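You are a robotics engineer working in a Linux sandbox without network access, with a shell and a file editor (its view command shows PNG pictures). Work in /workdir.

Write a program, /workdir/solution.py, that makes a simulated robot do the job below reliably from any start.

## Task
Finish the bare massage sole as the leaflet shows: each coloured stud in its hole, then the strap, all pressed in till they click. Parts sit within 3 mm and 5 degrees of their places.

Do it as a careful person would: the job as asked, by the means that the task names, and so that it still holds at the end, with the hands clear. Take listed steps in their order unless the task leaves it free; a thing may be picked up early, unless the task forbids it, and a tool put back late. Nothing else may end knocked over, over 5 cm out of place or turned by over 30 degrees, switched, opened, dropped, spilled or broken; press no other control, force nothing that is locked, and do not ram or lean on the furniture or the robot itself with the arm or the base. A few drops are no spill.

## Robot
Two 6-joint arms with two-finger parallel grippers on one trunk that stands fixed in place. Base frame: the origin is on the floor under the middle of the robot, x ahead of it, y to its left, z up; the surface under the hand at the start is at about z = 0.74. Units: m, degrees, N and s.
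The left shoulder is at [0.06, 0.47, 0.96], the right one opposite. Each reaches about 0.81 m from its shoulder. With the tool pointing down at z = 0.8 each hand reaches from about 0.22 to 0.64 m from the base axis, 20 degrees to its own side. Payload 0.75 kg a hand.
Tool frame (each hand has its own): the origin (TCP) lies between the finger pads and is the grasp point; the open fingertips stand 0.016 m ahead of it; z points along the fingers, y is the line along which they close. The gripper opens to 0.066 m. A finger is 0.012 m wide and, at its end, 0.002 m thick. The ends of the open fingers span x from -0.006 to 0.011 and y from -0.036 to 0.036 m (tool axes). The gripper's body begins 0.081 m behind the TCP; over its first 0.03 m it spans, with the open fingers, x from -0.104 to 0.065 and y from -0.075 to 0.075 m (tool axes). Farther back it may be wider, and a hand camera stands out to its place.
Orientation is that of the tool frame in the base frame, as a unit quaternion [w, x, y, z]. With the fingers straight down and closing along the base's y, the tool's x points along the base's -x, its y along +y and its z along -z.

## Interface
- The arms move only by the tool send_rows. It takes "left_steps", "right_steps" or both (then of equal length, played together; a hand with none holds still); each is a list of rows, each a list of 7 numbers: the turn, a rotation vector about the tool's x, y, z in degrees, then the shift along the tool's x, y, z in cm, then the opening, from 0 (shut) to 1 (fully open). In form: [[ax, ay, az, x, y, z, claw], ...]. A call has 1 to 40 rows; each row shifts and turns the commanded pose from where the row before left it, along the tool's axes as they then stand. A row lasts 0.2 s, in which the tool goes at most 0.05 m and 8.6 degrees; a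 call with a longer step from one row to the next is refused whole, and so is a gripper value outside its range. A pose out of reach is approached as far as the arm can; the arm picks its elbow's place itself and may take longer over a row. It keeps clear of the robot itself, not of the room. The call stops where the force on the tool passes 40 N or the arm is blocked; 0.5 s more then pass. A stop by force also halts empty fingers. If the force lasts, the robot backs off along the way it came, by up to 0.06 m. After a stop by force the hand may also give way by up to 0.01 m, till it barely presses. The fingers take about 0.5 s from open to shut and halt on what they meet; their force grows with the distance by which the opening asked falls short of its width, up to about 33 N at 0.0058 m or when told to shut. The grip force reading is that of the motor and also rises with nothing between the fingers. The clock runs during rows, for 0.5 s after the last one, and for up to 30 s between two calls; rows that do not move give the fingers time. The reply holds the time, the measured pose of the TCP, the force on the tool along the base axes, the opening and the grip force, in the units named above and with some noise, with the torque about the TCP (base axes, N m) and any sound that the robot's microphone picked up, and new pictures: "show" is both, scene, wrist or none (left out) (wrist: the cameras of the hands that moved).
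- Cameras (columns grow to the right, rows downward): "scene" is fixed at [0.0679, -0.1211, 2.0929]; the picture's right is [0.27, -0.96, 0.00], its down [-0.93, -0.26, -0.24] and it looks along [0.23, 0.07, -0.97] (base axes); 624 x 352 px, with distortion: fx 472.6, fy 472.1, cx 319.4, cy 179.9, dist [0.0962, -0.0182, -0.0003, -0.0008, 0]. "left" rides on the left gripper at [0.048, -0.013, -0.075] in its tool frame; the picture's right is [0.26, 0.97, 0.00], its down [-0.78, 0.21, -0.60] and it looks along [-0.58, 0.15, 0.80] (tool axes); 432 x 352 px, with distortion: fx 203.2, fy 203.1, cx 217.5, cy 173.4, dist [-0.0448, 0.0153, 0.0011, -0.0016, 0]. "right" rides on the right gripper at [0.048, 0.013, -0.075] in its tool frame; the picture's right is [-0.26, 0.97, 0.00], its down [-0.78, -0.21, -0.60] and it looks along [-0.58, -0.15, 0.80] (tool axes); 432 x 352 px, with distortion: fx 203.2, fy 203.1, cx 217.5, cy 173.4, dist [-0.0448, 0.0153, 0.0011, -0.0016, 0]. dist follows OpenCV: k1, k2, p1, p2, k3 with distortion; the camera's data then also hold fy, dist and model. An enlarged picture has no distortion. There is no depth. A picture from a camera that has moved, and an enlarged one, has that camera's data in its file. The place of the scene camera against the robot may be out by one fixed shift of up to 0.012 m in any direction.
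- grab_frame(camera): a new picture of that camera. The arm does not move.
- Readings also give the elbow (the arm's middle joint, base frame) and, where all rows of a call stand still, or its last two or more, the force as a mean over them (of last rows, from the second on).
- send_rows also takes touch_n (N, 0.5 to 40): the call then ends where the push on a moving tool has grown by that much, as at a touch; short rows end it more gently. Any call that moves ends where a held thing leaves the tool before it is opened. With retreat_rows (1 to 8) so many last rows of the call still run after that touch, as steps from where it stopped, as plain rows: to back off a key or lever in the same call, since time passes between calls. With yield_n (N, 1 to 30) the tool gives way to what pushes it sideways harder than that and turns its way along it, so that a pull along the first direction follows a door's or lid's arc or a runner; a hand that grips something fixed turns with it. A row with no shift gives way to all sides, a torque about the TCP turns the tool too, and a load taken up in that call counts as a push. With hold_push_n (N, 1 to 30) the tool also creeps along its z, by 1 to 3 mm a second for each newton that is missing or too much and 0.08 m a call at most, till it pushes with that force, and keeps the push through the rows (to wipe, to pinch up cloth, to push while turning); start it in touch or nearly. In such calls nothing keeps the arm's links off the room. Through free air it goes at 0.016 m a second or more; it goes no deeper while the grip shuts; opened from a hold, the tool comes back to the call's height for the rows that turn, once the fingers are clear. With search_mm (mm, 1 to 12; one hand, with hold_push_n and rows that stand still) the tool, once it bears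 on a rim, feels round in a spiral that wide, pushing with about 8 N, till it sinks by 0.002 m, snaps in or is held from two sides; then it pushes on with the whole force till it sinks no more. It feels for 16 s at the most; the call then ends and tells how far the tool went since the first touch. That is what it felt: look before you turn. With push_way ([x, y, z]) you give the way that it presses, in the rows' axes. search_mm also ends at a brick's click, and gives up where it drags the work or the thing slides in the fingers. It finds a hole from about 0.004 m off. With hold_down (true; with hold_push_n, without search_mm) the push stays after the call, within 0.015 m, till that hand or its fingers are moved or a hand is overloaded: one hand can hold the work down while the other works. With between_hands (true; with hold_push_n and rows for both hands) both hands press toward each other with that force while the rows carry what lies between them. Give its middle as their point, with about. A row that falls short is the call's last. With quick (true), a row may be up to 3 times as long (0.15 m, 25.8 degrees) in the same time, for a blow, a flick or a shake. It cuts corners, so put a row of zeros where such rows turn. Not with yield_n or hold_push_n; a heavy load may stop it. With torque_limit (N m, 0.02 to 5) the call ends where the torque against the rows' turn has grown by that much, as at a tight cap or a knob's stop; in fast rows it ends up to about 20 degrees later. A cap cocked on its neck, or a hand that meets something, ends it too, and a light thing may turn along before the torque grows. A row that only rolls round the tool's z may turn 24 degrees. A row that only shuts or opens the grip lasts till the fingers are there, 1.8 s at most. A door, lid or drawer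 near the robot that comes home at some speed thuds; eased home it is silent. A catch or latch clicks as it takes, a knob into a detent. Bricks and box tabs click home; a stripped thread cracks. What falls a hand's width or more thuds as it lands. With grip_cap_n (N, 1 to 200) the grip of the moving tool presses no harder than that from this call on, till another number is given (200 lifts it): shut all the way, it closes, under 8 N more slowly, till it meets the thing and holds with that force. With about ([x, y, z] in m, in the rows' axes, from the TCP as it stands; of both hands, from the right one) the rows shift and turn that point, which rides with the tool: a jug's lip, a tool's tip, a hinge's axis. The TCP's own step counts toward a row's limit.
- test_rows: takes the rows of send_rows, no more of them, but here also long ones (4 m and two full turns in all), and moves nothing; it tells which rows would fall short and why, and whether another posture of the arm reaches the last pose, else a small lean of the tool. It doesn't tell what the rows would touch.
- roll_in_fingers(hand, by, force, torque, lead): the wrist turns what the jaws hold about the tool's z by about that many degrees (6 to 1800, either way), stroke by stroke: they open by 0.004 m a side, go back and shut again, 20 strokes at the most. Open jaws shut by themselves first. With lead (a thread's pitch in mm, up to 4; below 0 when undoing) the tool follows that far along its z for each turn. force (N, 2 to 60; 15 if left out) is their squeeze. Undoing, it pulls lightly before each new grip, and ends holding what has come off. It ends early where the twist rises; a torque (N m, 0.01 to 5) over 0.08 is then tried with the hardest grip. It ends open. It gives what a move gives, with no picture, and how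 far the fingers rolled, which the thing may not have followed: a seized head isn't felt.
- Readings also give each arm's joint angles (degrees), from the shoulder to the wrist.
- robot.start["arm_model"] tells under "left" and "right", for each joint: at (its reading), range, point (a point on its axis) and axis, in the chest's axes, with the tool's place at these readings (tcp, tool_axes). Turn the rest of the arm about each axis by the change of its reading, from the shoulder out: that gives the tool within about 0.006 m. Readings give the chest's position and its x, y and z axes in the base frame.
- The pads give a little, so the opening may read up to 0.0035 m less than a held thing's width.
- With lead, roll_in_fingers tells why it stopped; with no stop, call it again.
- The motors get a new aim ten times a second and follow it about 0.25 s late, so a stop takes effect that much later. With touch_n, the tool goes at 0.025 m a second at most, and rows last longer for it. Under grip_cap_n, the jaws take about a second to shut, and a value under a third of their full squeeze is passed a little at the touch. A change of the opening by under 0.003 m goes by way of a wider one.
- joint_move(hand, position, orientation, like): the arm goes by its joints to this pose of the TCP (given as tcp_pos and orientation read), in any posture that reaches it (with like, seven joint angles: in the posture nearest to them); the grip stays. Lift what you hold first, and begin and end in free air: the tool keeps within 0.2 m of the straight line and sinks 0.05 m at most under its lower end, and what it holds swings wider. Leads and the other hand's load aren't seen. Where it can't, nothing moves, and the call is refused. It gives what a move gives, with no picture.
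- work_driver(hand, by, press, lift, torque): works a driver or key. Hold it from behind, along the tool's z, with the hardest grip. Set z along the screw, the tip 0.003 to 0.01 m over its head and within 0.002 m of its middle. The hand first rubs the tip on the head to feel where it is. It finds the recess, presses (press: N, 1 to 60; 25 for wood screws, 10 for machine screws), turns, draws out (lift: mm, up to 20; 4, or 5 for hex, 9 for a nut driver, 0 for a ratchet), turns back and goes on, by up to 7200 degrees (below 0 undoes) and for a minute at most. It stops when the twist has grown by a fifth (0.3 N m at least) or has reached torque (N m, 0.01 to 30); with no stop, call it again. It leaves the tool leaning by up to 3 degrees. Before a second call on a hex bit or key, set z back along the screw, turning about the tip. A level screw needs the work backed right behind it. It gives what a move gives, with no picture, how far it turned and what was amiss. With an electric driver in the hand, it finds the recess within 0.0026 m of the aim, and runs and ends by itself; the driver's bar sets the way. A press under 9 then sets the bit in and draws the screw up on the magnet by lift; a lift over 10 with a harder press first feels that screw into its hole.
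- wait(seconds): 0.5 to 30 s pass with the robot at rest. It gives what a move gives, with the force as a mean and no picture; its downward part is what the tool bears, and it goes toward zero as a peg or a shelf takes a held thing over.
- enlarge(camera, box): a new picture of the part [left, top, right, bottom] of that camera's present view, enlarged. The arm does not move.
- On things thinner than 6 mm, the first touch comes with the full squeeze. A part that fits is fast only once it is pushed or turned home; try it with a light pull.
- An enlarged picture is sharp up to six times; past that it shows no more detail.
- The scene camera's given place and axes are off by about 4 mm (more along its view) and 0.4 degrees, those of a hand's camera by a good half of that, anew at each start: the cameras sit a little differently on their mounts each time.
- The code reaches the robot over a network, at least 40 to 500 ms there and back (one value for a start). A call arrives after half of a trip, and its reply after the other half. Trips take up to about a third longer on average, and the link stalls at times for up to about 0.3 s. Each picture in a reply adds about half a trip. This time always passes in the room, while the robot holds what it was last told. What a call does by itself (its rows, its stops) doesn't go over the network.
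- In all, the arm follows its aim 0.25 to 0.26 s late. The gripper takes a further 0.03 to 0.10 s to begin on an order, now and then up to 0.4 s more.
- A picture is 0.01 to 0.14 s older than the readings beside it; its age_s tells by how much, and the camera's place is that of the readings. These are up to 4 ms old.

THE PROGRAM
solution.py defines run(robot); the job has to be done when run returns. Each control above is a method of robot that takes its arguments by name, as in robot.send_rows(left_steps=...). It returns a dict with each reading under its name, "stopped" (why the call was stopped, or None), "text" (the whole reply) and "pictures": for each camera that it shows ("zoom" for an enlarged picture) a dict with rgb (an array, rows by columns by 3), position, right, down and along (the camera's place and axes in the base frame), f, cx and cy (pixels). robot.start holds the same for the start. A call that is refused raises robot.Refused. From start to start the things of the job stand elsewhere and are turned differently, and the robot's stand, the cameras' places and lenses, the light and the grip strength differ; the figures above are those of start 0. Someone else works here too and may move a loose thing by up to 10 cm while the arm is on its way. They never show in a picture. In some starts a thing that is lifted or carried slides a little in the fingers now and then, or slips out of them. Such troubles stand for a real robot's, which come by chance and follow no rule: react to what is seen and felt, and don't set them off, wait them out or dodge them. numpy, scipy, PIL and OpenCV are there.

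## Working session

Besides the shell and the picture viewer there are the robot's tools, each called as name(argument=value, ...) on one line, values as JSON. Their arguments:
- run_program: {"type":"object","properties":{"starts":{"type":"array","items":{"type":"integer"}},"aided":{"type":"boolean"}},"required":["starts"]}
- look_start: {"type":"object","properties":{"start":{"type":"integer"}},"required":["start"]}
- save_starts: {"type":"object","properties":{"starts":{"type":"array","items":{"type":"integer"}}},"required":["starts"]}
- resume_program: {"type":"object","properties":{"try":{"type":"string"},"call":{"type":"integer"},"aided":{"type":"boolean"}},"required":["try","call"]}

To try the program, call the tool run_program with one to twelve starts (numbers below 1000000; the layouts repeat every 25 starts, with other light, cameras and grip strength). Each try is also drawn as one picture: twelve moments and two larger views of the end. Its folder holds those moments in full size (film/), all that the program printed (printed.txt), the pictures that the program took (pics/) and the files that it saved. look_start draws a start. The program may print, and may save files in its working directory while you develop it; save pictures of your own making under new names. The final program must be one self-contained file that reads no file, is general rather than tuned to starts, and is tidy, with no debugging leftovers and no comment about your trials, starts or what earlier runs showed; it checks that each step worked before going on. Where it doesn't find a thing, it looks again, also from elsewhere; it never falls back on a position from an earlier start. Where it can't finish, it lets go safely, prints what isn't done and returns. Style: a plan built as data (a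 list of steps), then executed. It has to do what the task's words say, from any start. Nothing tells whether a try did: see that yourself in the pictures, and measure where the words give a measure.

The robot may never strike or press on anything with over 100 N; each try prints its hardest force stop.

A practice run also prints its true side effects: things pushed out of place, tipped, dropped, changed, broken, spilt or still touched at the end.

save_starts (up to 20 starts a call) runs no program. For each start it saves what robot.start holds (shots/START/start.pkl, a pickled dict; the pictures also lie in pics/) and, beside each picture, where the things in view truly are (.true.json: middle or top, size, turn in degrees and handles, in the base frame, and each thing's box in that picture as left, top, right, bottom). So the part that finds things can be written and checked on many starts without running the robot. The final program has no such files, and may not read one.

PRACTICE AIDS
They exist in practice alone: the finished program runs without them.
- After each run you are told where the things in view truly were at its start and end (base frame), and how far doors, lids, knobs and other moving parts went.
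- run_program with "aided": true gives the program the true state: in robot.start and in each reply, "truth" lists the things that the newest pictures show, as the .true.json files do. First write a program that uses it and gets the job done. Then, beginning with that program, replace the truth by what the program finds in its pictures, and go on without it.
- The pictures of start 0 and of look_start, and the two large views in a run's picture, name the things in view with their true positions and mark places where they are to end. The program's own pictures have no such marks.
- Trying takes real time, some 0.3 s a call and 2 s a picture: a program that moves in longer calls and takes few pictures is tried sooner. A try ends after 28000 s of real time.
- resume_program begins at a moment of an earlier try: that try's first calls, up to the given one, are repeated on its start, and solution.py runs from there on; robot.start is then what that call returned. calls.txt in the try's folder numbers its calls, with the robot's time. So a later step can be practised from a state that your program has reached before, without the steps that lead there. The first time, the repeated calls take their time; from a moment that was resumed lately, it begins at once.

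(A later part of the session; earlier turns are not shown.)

View /workdir/v/a.png

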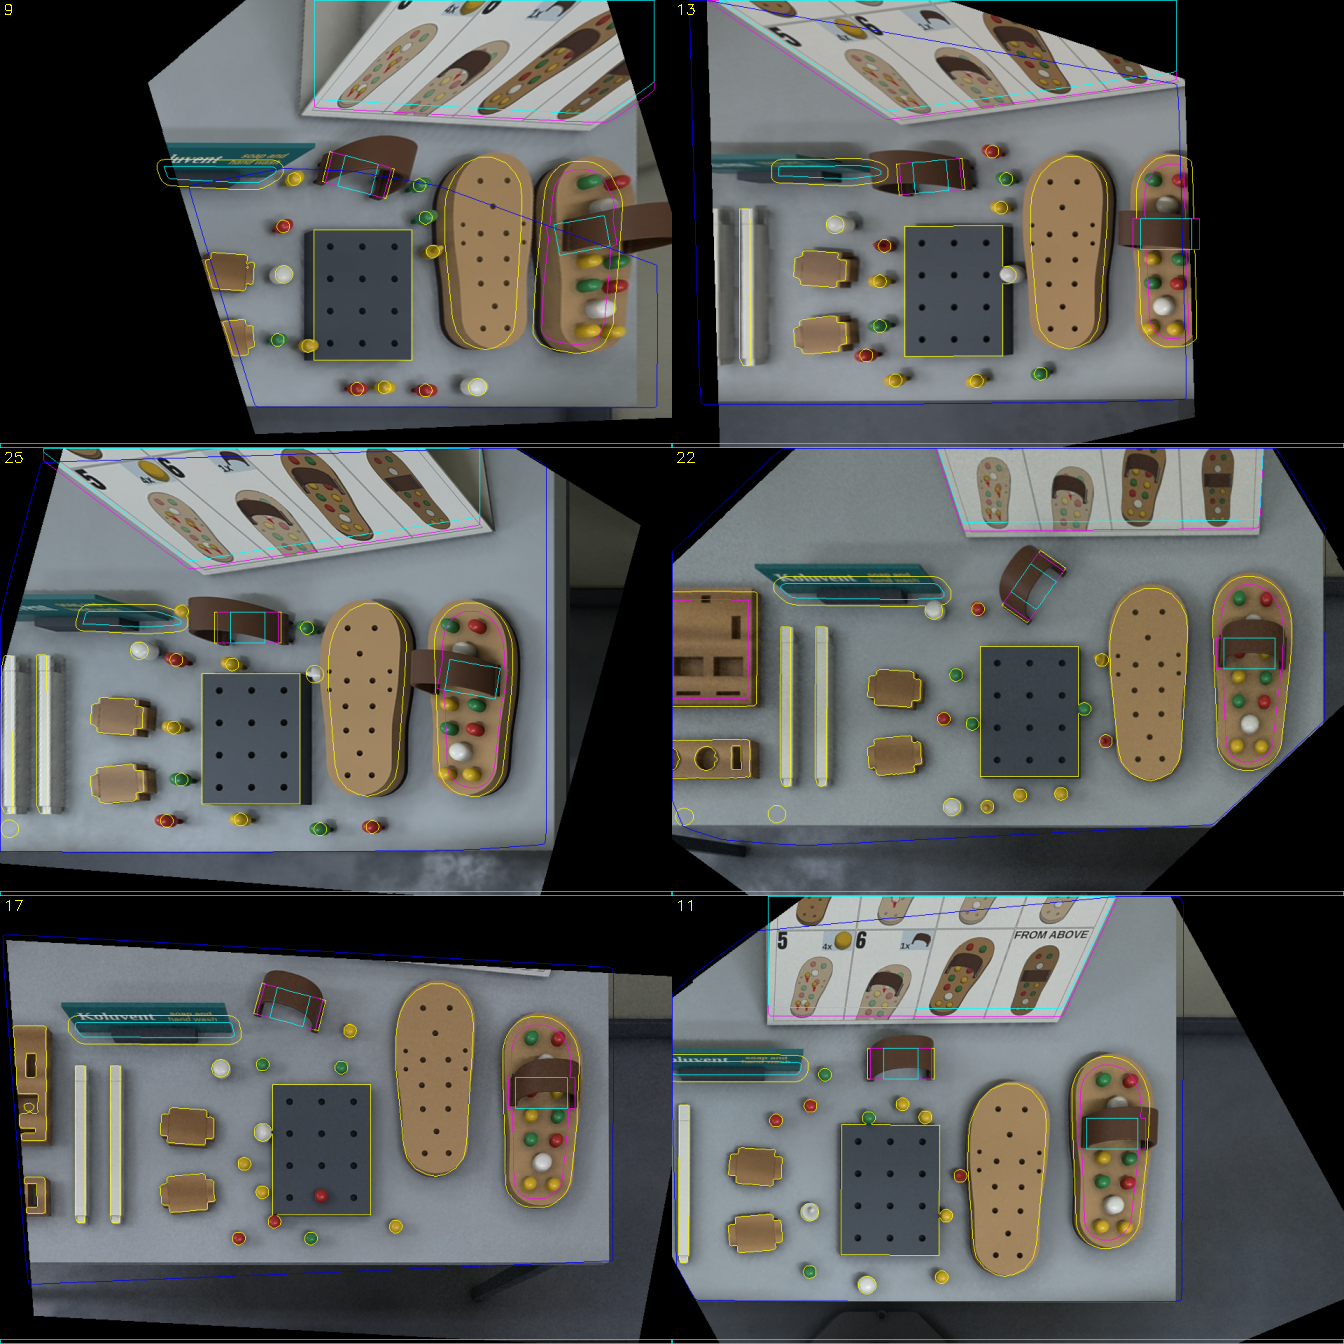

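```bash
cd /workdir && ls && wc -l src/*.py && cat build.sh wrap.py
```

```text
__pycache__
a1.py
a2.py
a3.py
a4.py
a5.py
a6.py
b0.py
b1.py
b2.py
b3.py
b4.py
b5.py
b6.py
build.sh
c23.pkl
cal.pkl
dev.py
dv.py
e1.py
e2.py
e3.py
e4.py
e5.py
e6.py
e7.py
e8.py
e9.py
lib0.py
lib1.py
log.txt
m1.py
mont.py
pics
runs
shots
show.py
sol.py
solution.py
src
start0
tab.py
v
wrap.py
x1.py
   86 src/p0_head.py
  168 src/p1_arm.py
  149 src/p2_view.py
  162 src/p3_holes.py
   78 src/p4_things.py
  147 src/p6_bench.py
  790 total
#!/bin/bash
cd /workdir
if [ "$1" = final ]; then cat src/p*.py > solution.py; else cat src/p*.py "$@" wrap.py > solution.py; fi
cat src/p*.py > sol.py
python3 -m py_compile solution.py


# ======== dev recorder (not part of the final program)
import pickle as _pk, time as _time, sys as _sys, traceback as _tb
np.set_printoptions(suppress=True,precision=1,linewidth=220)
_LOG=open('log.txt','w')
class _Rec:
    def __init__(s,robot):
        s._r=robot;s.start=robot.start;s.Refused=robot.Refused;s.f=open('rec.pkl','wb');s.n=0;s.last=robot.start;s.truth=robot.start.get('truth');s.t=0;s.put('start',{},robot.start)
    def put(s,name,kw,r):
        r=dict(r);r['pictures']={k:dict(p,rgb=cv2.imencode('.png',np.asarray(p['rgb']))[1]) for k,p in (r.get('pictures') or {}).items()}
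        _pk.dump((name,kw,r),s.f);s.f.flush()
    def __getattr__(s,name):
        def call(**kw):
            r=getattr(s._r,name)(**kw);s.n+=1;s.last=r;s.put(name,kw,r);s.t=r.get('time_s',s.t)
            if r.get('pictures'): s.truth=r.get('truth')
            x=[l for l in r['text'].split('\n') if not l.startswith(('left_','right_','chest','time_s','left joints','right joints','stops so')) and 'times; it has' not in l and l]
            if x and name!='grab_frame': log('      TEXT',' | '.join(x)[:260])
            return r
        return call
_REC=None
def log(*a): print(f'[{_REC.n if _REC else 0}]',*a,file=_LOG,flush=True)
_run=run
def run(robot):
    global _REC
    _REC=_Rec(robot) if type(robot).__name__!='Replay' else robot;t=_time.time()
    try: _run(_REC)
    except BaseException: log(_tb.format_exc());raise
    finally: log('real',round(_time.time()-t),'cpu',round(_time.process_time()))
```

```bash
cd /workdir && cat src/p0_head.py src/p1_arm.py
```

```text
"""Finish the massage slipper: twelve studs and then the strap, each pressed in till it clicks."""
import functools
import itertools

import cv2
import numpy as np
from scipy import ndimage
from scipy.optimize import least_squares
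from scipy.spatial import ConvexHull, cKDTree
from scipy.spatial.transform import Rotation

MM = 0.001
DEG = np.pi / 180
UP = np.array([0.0, 0.0, 1.0])
TABLE = 0.74

# The leaflet's steps. Places are in mm from the sole's middle, toward the toe and to the left.
PLAN = [
    ("white", (64, 0)), ("white", (-76, 0)),
    ("red", (100, 17)), ("red", (26, -18)), ("red", (-44, 19)),
    ("green", (100, -21)), ("green", (-10, 20)), ("green", (-44, -17)),
    ("yellow", (-107, 17)), ("yellow", (-107, -17)), ("yellow", (26, 18)), ("yellow", (-10, -18)),
    ("strap", (26, 0)),
]
STRAP_PEGS = np.array([(13, 42.5), (13, -42.5), (-13, 42.5), (-13, -42.5)]) * MM
SOLE_HOLES = np.vstack([np.array([place for _, place in PLAN[:-1]]) * MM,
                        STRAP_PEGS + np.array(PLAN[-1][1]) * MM])
SOLE_OUTLINE = np.array([
    (-136, 0), (-133, -14), (-125, -29), (-110, -40), (-90, -44), (-40, -45), (0, -50), (40, -54), (80, -56),
    (100, -54), (115, -47), (130, -34), (139, -14), (139, 4), (130, 24), (115, 39), (100, 47), (80, 53),
    (60, 55), (20, 55), (-40, 48), (-90, 46), (-110, 41), (-125, 29), (-133, 14)]) * MM
RACK_OUTLINE = np.array([(-93, -70), (93, -70), (93, 70), (-93, 70)]) * MM
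RACK_HOLES = np.array(list(itertools.product((-69, -23, 23, 69), (-46, 0, 46)))) * MM


class Setback(Exception):
    """A step did not work out; it may be tried again after a fresh look."""


# ---------------------------------------------------------------- geometry

def turn(vector):
    return Rotation.from_rotvec(vector).as_matrix()


def turn_of(matrix):
    return Rotation.from_matrix(matrix).as_rotvec()


def about(axis, angle):
    """Rotation about x, y or z (0, 1, 2); the angle may be an array."""
    i, j = (axis + 1) % 3, (axis + 2) % 3
    out = np.zeros(np.shape(angle) + (3, 3))
    out[..., axis, axis] = 1
    out[..., i, i] = out[..., j, j] = np.cos(angle)
    out[..., j, i] = np.sin(angle)
    out[..., i, j] = -np.sin(angle)
    return out


def norm(vector):
    return np.linalg.norm(vector, axis=-1)


def unit(vector):
    return vector / np.maximum(norm(vector), 1e-12)[..., None]


def heading(vector):
    return np.arctan2(vector[..., 1], vector[..., 0])


def wrapped(angle):
    return (angle + np.pi) % (2 * np.pi) - np.pi


def at_height(xy, z):
    xy = np.asarray(xy, float)[..., :2]
    return np.concatenate([xy, np.full(xy.shape[:-1] + (1,), z)], -1)


def attitude(yaw, lean, bank=0.0):
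    """Tool axes: fingers down, leant toward the heading yaw, then banked about that heading."""
    return about(2, yaw) @ about(0, bank) @ about(1, -lean) @ np.diag([-1.0, 1.0, -1.0])


# ---------------------------------------------------------------- arms

UPPER_ARM, FOREARM, HAND, ELBOW_BEND = np.hypot(0.3, 0.06), 0.3, 0.1998, np.arctan2(0.06, 0.3)
FULL_OPENING = 0.066
GRIP_DRIFT = 0.11 * MM  # the pair of fingers gives way along the tool's y by this much for each newton
# Sections of a finger in the tool frame, in mm: z, x from, x to, thickness.
FINGER = np.array([(15.5, -2.2, 8.4, 1.8), (-10, -8.3, 12.2, 12.4), (-45, -16.5, 24, 22), (-85, -24, 27, 24)])
# Hand camera, rail, second camera and wrist as boxes in the tool frame, in mm.
HAND_BOXES = [((34, -27, -108), (60, 27, -72)), ((34, -27, -108), (66, 27, -82)),
              ((-24, -76, -110), (30, 76, -84)), ((-105, -26, -150), (-20, 26, -90)),
              ((-35, -32, -210), (35, 32, -110))]


def finger_shapes(opening):
    z = 15.5 - np.array([0, 2, 4, 7, 10, 14, 19, 25, 32, 40, 50, 60, 70, 80, 90, 100])
    low, high, thickness = (np.interp(-z, -FINGER[:, 0], FINGER[:, k]) for k in (1, 2, 3))
    finger = np.vstack([np.column_stack([x, y, z]) for x in (low, (low + high) / 2, high)
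                        for y in (0 * z, thickness)]) * MM + (0, opening / 2, 0)
    return finger, finger * (1, -1, 1)


def box_skin(low, high):
    grid = np.array(list(itertools.product(*(np.linspace(a, b, 2 + (b - a) // 14) for a, b in zip(low, high)))))
    return grid[((grid == low) | (grid == high)).any(1)] * MM


HAND_SKIN = np.vstack([box_skin(*box) for box in HAND_BOXES])


def forward(joints, shoulder):
    q = np.moveaxis(joints, -1, 0)
    waist = about(2, q[0])
    upper, fore = waist @ about(1, q[1] + ELBOW_BEND), waist @ about(1, q[1] + q[2])
    axes = fore @ about(2, q[3]) @ about(1, q[4]) @ about(2, q[5])
    return shoulder + UPPER_ARM * upper[..., 2] + FOREARM * fore[..., 2] + HAND * axes[..., 2], axes


def inverse(position, axes, shoulder):
    wrist = position - HAND * axes[..., 2] - shoulder
    span = np.minimum(norm(wrist), 0.6)
    slope = np.arctan2(norm(wrist[..., :2]), wrist[..., 2])
    upper = slope - np.arccos((UPPER_ARM ** 2 + span ** 2 - FOREARM ** 2) / (2 * UPPER_ARM * span))
    fore = slope + np.arccos((FOREARM ** 2 + span ** 2 - UPPER_ARM ** 2) / (2 * FOREARM * span))
    rest = about(1, -fore) @ about(2, -heading(wrist)) @ axes
    return np.stack([heading(wrist), upper - ELBOW_BEND, fore - upper + ELBOW_BEND,
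                     np.arctan2(rest[..., 1, 2], rest[..., 0, 2]),
                     np.arccos(np.clip(rest[..., 2, 2], -1, 1)),
                     np.arctan2(rest[..., 2, 1], -rest[..., 2, 0])], -1)


class Arm:
    """One arm: its readings, the correction from read to true poses, and its moves."""

    def __init__(self, robot, side):
        self.robot, self.side, self.reply = robot, side, robot.start
        self.sign = 1 if side == "left" else -1
        self.shoulder = np.array([0.06, 0.47 * self.sign, 0.96])
        self.lens = np.array([0.0478, -0.0127 * self.sign, -0.075])
        self.lens_axes = about(2, -(90 + 14.87 * self.sign) * DEG) @ about(0, 36.65 * DEG) @ about(2, np.pi)
        # Six joint offsets, shift of the shoulder, shift of the camera, tilt of the camera.
        self.errors = np.zeros(14)
        self.lead = np.zeros(6)
        self.opening = FULL_OPENING
        self.parked = False
        self.table_colour = np.full(3, 90.0)
        self.whole = View(robot.start["pictures"][side], self)

    def reading(self, name):
        return self.reply[f"{self.side}_{name}"]

    def joints(self):
        axes = Rotation.from_quat(np.roll(self.reading("orientation"), -1)).as_matrix()
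        return inverse(np.array(self.reading("tcp_pos")), axes, self.shoulder)

    def pose(self, joints=None):
        joints = self.joints() if joints is None else joints
        return forward(joints + self.errors[:6], self.shoulder + self.errors[6:9])

    def solve(self, position, axes):
        return inverse(position, axes, self.shoulder + self.errors[6:9]) - self.errors[:6]

    def bearing(self, point):
        return heading(point - self.shoulder)

    def mount(self):
        return self.lens + self.errors[9:12], turn([*self.errors[12:], 0]) @ self.lens_axes

    def correct_camera(self, position, axes):
        tool = axes @ self.lens_axes.T
        position, tool = self.pose(inverse(position - tool @ self.lens, tool, self.shoulder))
        lens, axes = self.mount()
        return position + tool @ lens, tool @ axes

    def slack(self, joints):
        """How far each joint sags under the arm's weight, and how far friction holds it back."""
        stretch = norm(forward(joints, 0)[0][:2]) - 0.4
        return (np.array([0, 0.4 + 3.2 * stretch, -0.2, 0, 0.25, 0]) * DEG,
                np.array([0.1, 0.9 + 1.3 * stretch, 0.22, 0.02, 0.05, 0.05]) * DEG)

    def send(self, rows, **options):
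        rows = [[*map(float, row), float(self.opening / FULL_OPENING)] for row in rows]
        self.parked = False
        for first in range(0, len(rows), 40):
            self.reply = self.robot.send_rows(**{self.side + "_steps": rows[first:first + 40]}, **options)
            if self.reply["stopped"]:
                self.lead = np.zeros(6)
                break
        return self.reply

    def rows_along(self, aims):
        positions, axes = forward(np.array(aims), self.shoulder)
        back = axes[:-1].transpose(0, 2, 1)
        shifts = np.einsum("nij,nj->ni", back, np.diff(positions, axis=0))
        return np.hstack([turn_of(back @ axes[1:]) / DEG, shifts * 100])

    def follow(self, legs, **options):
        """Go through (joint readings, metres a row) legs, aiming past each by what sag and friction take."""
        here, rows = self.joints(), []
        for station, pace in legs:
            way = np.clip((station - here) / (0.04 * DEG), -1, 1)
            start, end = (friction * way - sag for sag, friction in map(self.slack, (here, station)))
            for count in itertools.count(1):
                leg = self.rows_along(np.linspace(here + start, station + end, count + 1))
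                if norm(leg[:, :3]).max() < 8 and norm(leg[:, 3:]).max() < pace * 100:
                    break
            rows += [*self.rows_along([here + self.lead, here + start]), *leg]
            here, self.lead = station, end
        return self.send(rows + [np.zeros(6)], **options)

    def move(self, position, axes, pace=0.006, **options):
        return self.follow([(self.solve(position, axes), pace)], **options)

    def rest_joints(self):
        return self.solve(self.shoulder + (0, -0.25 * self.sign, 0.02), attitude(-self.sign * np.pi / 2, 0.0))

    def strain(self, position, axes):
        """How awkward poses are for this arm; infinite where it cannot take them."""
        q = self.solve(position, axes) / DEG
        shoulder, elbow, pitch, rolls = q[..., 1], q[..., 2], q[..., 4], abs(q[..., [3, 5]])
        cost = ((np.maximum(shoulder - 55, 0) / 8) ** 2 + (np.maximum(52 - elbow, 0) / 12) ** 2
                + (np.maximum(28 - pitch, 0) / 10) ** 2 + ((rolls / 130) ** 2).sum(-1))
        possible = (shoulder < 71) & (elbow > 31) & (pitch > 13) & (pitch < 120) & (rolls.max(-1) < 166)
        return np.where(possible, cost, np.inf)

    def view(self, picture):
        """The view from the hand, with the outlines of the fingers in it."""
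        view = View(picture, self)
        lens, axes = self.mount()
        shift = (0, GRIP_DRIFT * self.reading("grasp_force"), 0)
        view.fingers = [view.origin + (finger + shift - lens) @ axes @ view.axes.T
                        for finger in finger_shapes(self.reading("width"))]
        return view

    def look(self):
        self.whole = self.view(self.robot.grab_frame(camera=self.side)["pictures"][self.side])
        return self.whole

    def look_closely(self, point, radius):
        position, tool = self.pose()
        lens, axes = self.mount()
        local = ((point - position) @ tool - lens) @ axes
        size = self.whole.size
        half = size / 2 * np.clip(2 * radius * norm(local) / local[2] ** 2 * self.whole.focal[1] / size[1], 1 / 6, 0.98)
        middle = np.clip(local[:2] / local[2] * self.whole.focal + self.whole.middle, half, size - half)
        box = [int(round(v)) for v in (*(middle - half), *(middle + half))]
        return self.view(self.robot.enlarge(camera=self.side, box=box)["pictures"]["zoom"])
```

```bash
cd /workdir && cat src/p2_view.py src/p3_holes.py
```

```text
# ---------------------------------------------------------------- pictures

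# Ranges of hue, saturation and lightness.
COLOURS = {
    "red": ((-25, 11), (0.38, 1), (0.15, 9)),
    "yellow": ((37.5, 62), (0.5, 1), (0.18, 9)),
    "green": ((100, 158), (0.28, 1), (0.15, 9)),
    "white": ((-60, 300), (0, 0.22), (1.22, 9)),
    "strap": ((3, 26), (0.17, 0.68), (0.08, 0.88)),
    "wood": ((22, 40), (0.27, 0.66), (0.75, 9)),
    "teal": ((162, 205), (0.35, 1), (0.15, 9)),
    "table": ((-60, 300), (0, 0.14), (0.72, 1.22)),
}


class View:
    """An undistorted picture with the corrected pose of the camera that took it."""

    fingers = ()

    def __init__(self, picture, camera):
        self.camera = camera
        self.focal = np.array([picture["f"], picture.get("fy", picture["f"])])
        self.middle = np.array([picture["cx"], picture["cy"]])
        self.rgb = np.asarray(picture["rgb"], np.float32)
        if "dist" in picture:
            matrix = np.vstack([np.column_stack([np.diag(self.focal), self.middle]), UP])
            self.rgb = cv2.undistort(self.rgb, matrix, np.array(picture["dist"], float))
        self.size = np.array(self.rgb.shape[1::-1])
        u, _, v = np.linalg.svd(np.column_stack([picture[k] for k in ("right", "down", "along")]))
        self.told = np.array(picture["position"]), u @ v
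        self.update()

    def update(self):
        self.origin, self.axes = self.camera.correct_camera(*self.told)

    def project(self, points):
        local = (points - self.origin) @ self.axes
        return local[..., :2] / np.maximum(local[..., 2:], MM) * self.focal + self.middle

    def rays(self, pixels):
        return at_height((pixels - self.middle) / self.focal, 1.0) @ self.axes.T

    def on_level(self, pixels, z):
        rays = self.rays(pixels)
        return self.origin + rays * (z - self.origin[2]) / np.minimum(rays[..., 2:], -1e-3)

    def margin(self, pixels):
        return np.minimum(pixels, self.size - 1 - pixels).min(-1)

    def scale(self, point):
        """Pixels to a millimetre at that point."""
        return self.focal[0] * MM / max((point - self.origin) @ self.axes[:, 2], 0.02)

    def silhouette(self, parts):
        mask = np.zeros(self.size[::-1], np.uint8)
        for part in parts:
            cv2.fillConvexPoly(mask, cv2.convexHull(np.int32(np.round(self.project(part)))), 1)
        return mask

    def colours(self):
        """Where each colour shows, judged against the grey of the table."""
        balanced = cv2.GaussianBlur(self.rgb, (0, 0), 1.0) / np.float32(self.camera.table_colour)
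        hue, strength, light = cv2.split(cv2.cvtColor(balanced, cv2.COLOR_RGB2HSV))
        hue = (hue + 60) % 360 - 60
        return {name: (hue >= h0) & (hue <= h1) & (strength >= s0) & (strength <= s1) & (light > l0) & (light < l1)
                for name, ((h0, h1), (s0, s1), (l0, l1)) in COLOURS.items()}


def sample(image, pixels):
    return cv2.remap(image, np.float32(pixels), None, cv2.INTER_LINEAR, borderMode=cv2.BORDER_REPLICATE)


# The part of the table that is mapped, in cells of 1 mm: rows along x, columns along y.
MAP_CORNER, MAP_SHAPE = np.array([0.18, -0.52]), (640, 960)


def map_points(z, step=1):
    return at_height(np.moveaxis(np.indices(MAP_SHAPE)[:, ::step, ::step], 0, -1) * MM + MAP_CORNER, z)


def cells(points):
    index = np.clip(np.round((points[..., :2] - MAP_CORNER) / MM).astype(int), 0, np.array(MAP_SHAPE) - 1)
    return index[..., 0], index[..., 1]


def disc(diameter):
    return cv2.getStructuringElement(cv2.MORPH_ELLIPSE, (int(diameter) | 1,) * 2)


def morph(mask, operation, diameter):
    return cv2.morphologyEx(np.uint8(mask), operation, disc(diameter)) > 0


def patches(mask, least_area):
    """The connected patches of a mask as arrays of pixels, largest first."""
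    labels, _ = ndimage.label(mask)
    found = [np.argwhere(labels[box] == number)[:, ::-1] + (box[1].start, box[0].start)
             for number, box in enumerate(ndimage.find_objects(labels), 1)]
    return sorted((pixels for pixels in found if len(pixels) >= least_area), key=len, reverse=True)


def hull_mask(pixels):
    return cv2.fillConvexPoly(np.zeros(MAP_SHAPE, np.uint8), cv2.convexHull(np.int32(pixels)), 1) > 0


class Overhead(View):
    """Pictures from one standpoint redrawn as seen straight down, a pixel to each map cell at height z."""

    def __init__(self, views, z):
        points, total, weight = map_points(z), 0, 0
        for view in views:
            pixels = view.project(points)
            share = np.float32(np.clip(view.margin(pixels), 0, 10))[..., None]
            total, weight = total + share * sample(view.rgb, pixels), weight + share
        self.rgb, self.covered = total / np.maximum(weight, 1e-3), weight[..., 0] > 0
        self.camera = views[0].camera
        self.origin, self.axes = views[0].origin, np.array([[0, 1, 0], [1, 0, 0], [0, 0, -1.0]])
        self.focal = np.full(2, (self.origin[2] - z) / MM)
        self.middle = (self.origin[:2] - MAP_CORNER)[::-1] / MM
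        self.size = np.array(MAP_SHAPE[::-1])


class SceneCamera:
    def __init__(self, robot):
        self.robot, self.errors, self.table_colour = robot, np.zeros(6), np.full(3, 90.0)
        self.whole = View(robot.start["pictures"]["scene"], self)

    def correct_camera(self, position, axes):
        return position + self.errors[:3], turn(self.errors[3:]) @ axes

    def tiles(self):
        """Overlapping enlargements that cover the mapped area."""
        points = map_points(TABLE, 10)[4:-4, 3:-3].reshape(-1, 3)
        pixels = self.whole.project(points)
        pixels = pixels[self.whole.margin(pixels) > 0]
        size = np.round(self.whole.size * min(0.5, MM * self.whole.focal[0] / norm(points.mean(0) - self.whole.origin)))
        low, high = pixels.min(0), pixels.max(0) - size
        counts = np.ceil(np.maximum(high - low, 0) / (size - 12)).astype(int) + 1
        views = []
        for corner in itertools.product(*map(np.linspace, low, high, counts)):
            corner = np.clip(np.round(corner), 0, self.whole.size - size)
            if (abs(pixels - corner - size / 2) < size / 2 - 6).all(1).any():
                box = [int(v) for v in (*corner, *(corner + size))]
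                views.append(View(self.robot.enlarge(camera="scene", box=box)["pictures"]["zoom"], self))
        return views


# ---------------------------------------------------------------- holes and calibration

def find_holes(views, z):
    """Middles of the small dark round spots on an even ground, taken to lie at height z."""
    top = Overhead(views, z)
    grey = cv2.GaussianBlur(top.rgb.mean(2), (0, 0), 0.7)
    rim = np.uint8(abs(norm(np.moveaxis(np.indices((17, 17)) - 8, 0, -1)) - 7.2) < 0.6)
    core, darkest, lightest = cv2.dilate(grey, disc(3)), cv2.erode(grey, rim), cv2.dilate(grey, rim)
    spots = (core < 0.75 * darkest) & (darkest > 0.62 * lightest)
    offsets = np.moveaxis(np.indices((15, 15)) - 7.0, 0, -1)
    inner, outer = norm(offsets) < 6.5, abs(norm(offsets) - 7.5) < 0.8
    found = []
    for middle in cv2.connectedComponentsWithStats(np.uint8(spots))[3][1:]:
        for _ in range(2):
            patch = sample(grey, middle + offsets)
            ground = np.median(patch[outer])
            depth = (ground - patch) / max(ground - np.median(patch[norm(offsets) < 2.5]), 1e-3)
            weight = np.clip(depth - 0.25, 1e-6, 0.4) * inner
            middle = middle + np.tensordot(weight, offsets) / weight.sum()
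        point = top.on_level(middle, z)
        steep = unit(top.origin - point)[2] > 0.3
        if steep and 16 < weight.sum() / 0.4 < 95 and all(norm(point - other) > 6 * MM for other in found):
            found.append(point)
    return np.array(found).reshape(-1, 3)


class Plate:
    """A flat thing that is known by its pattern of holes: the sole or the rack."""

    def __init__(self, pattern, outline, top):
        self.pattern, self.outline, self.top = pattern, outline, top
        self.place = None
        self.open = np.ones(len(pattern), bool)

    def points(self, local, place=None):
        x, y, yaw = self.place if place is None else place
        return at_height(local, 0.0) @ about(2, yaw).T + (x, y, self.top)

    def holes(self, place=None):
        return self.points(self.pattern, place)

    def body(self):
        rim = self.points(self.outline)
        return np.vstack([rim, at_height(rim, TABLE)])

    def depth_inside(self, point):
        rim = np.float32(self.points(self.outline)[:, :2] / MM)
        return cv2.pointPolygonTest(rim, tuple(point[:2] / MM), True) * MM

    def search(self, found):
        """Set the place at which most of the open holes meet found ones, if enough of them do."""
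        best = 0, None
        for yaw in sorted(np.arange(-180, 180, 1.5) * DEG, key=abs) if len(found) else ():
            shifts = (found[:, None] - self.holes((0, 0, yaw))[self.open])[..., :2].reshape(-1, 2)
            votes = cKDTree(shifts).query_ball_point(shifts, 3.5 * MM, return_length=True)
            if votes.max() > best[0]:
                best = votes.max(), np.r_[shifts[votes.argmax()], yaw]
        if best[0] < max(4, 0.55 * self.open.sum()):
            return False
        gap, nearest = cKDTree(found).query(self.holes(best[1]))
        self.place = least_squares(lambda place: (self.holes(place) - found[nearest])[gap < 6 * MM, :2].ravel() / MM,
                                   best[1], loss="soft_l1").x
        return True


def slopes(function, x, step=1e-5):
    return np.stack([(function(x + d) - function(x - d)) / (2 * step) for d in np.eye(len(x)) * step], -1)


def pair_up(expected, jacobian, covariance, found, noise):
    """The largest set of (expected, found) pairs that one change of the unknowns explains."""
    def misfits(change, spread):
        gaps = found - (expected + jacobian @ change)[:, None]
        sure = np.linalg.inv(jacobian @ spread @ jacobian.transpose(0, 2, 1) + noise ** 2 * np.eye(2))
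        return gaps, sure, np.einsum("nmi,nij,nmj->nm", gaps, sure, gaps)

    best = 0, []
    for i, j in np.argwhere(misfits(np.zeros(len(covariance)), covariance)[2] < 12):
        change, spread, pairs, score = np.zeros(len(covariance)), covariance, [], 0
        gaps, sure, misfit = misfits(change, spread)
        while misfit[i, j] < 12 and not (not pairs and (i, j) in best[1]):
            pairs.append((i, j))
            score += 12 - misfit[i, j]
            gain = spread @ jacobian[i].T @ sure[i]
            change, spread = change + gain @ gaps[i, j], spread - gain @ jacobian[i] @ spread
            gaps, sure, misfit = misfits(change, spread)
            rows, columns = zip(*pairs)
            misfit[rows, :] = misfit[:, columns] = np.inf
            i, j = np.unravel_index(np.argmin(misfit - np.log(np.linalg.det(sure))[:, None] + 99 * (misfit > 12)), misfit.shape)
        if score > best[0]:
            best = score, pairs
    return np.array(best[1], int).reshape(-1, 2).T


ARM_DOUBT = np.r_[np.array([0.6, 0.8, 0.8, 2.5, 2.5, 2.5]) * DEG, np.array([5, 5, 4, 2, 2, 2]) * MM, [0.3 * DEG] * 2]
SCENE_DOUBT = np.r_[[10 * MM] * 3, [0.5 * DEG] * 3]
PLATE_DOUBT = np.array([20 * MM, 20 * MM, 2 * DEG])


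class Calibration:
    """Makes arms and scene camera agree on where the holes of the sole and the rack are."""

    def __init__(self, plates):
        self.plates, self.sightings = plates, []

    def holes(self):
        return np.vstack([plate.holes() for plate in self.plates])

    def adjust(self, unknowns):
        """Fit (owner, attribute, expected value, doubt) entries to all sightings; gives their covariance."""
        prior, doubt = (np.concatenate([u[k] for u in unknowns]) for k in (2, 3))

        def misfit(x):
            for (owner, name, _, size), part in zip(unknowns, np.split(x, np.cumsum([len(u[3]) for u in unknowns]))):
                setattr(owner, name, part)
            holes, parts = self.holes(), [(x - prior) / doubt]
            for view, numbers, pixels in self.sightings:
                view.update()
                gaps = (view.project(holes[numbers]) - pixels).ravel() / 0.5
                parts.append(gaps / (1 + gaps ** 2 / 4) ** 0.25)
            return np.concatenate(parts)

        fit = least_squares(misfit, np.concatenate([getattr(*u[:2]) for u in unknowns]), x_scale=doubt, max_nfev=8)
        misfit(fit.x)
        return np.linalg.inv(fit.jac.T @ fit.jac)

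    def add(self, view, covariance):
        camera, holes, errors = view.camera, self.holes(), view.camera.errors
        found = view.project(find_holes([view], TABLE + 0.02))
        near = np.flatnonzero(view.margin(view.project(holes)) > -30)

        def expected(x):
            camera.errors = x
            view.update()
            return view.project(holes[near])

        if len(found) and len(near):
            jacobian = slopes(expected, errors)
            numbers, matches = pair_up(expected(errors), jacobian, covariance, found, 1.0)
            if len(numbers) >= 5:
                self.sightings.append((view, near[numbers], found[matches]))
                return True
        return False

    def add_arm(self, arm, views):
        covariance, good = np.diag(ARM_DOUBT ** 2), 0
        for view in views:
            if self.add(view, covariance):
                covariance = 2 * self.adjust([(arm, "errors", np.zeros(14), ARM_DOUBT)]) + np.diag(ARM_DOUBT ** 2) / 50
                good += 1
        return good

    def finish(self, arms, scene, tiles):
        for tile in tiles:
            self.add(tile, np.diag(SCENE_DOUBT ** 2) / 4)
        self.adjust([(arm, "errors", np.zeros(14), ARM_DOUBT) for arm in arms]
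                    + [(scene, "errors", np.zeros(6), SCENE_DOUBT)]
                    + [(plate, "place", plate.place, PLATE_DOUBT) for plate in self.plates])
        for tile in tiles:
            tile.update()
```

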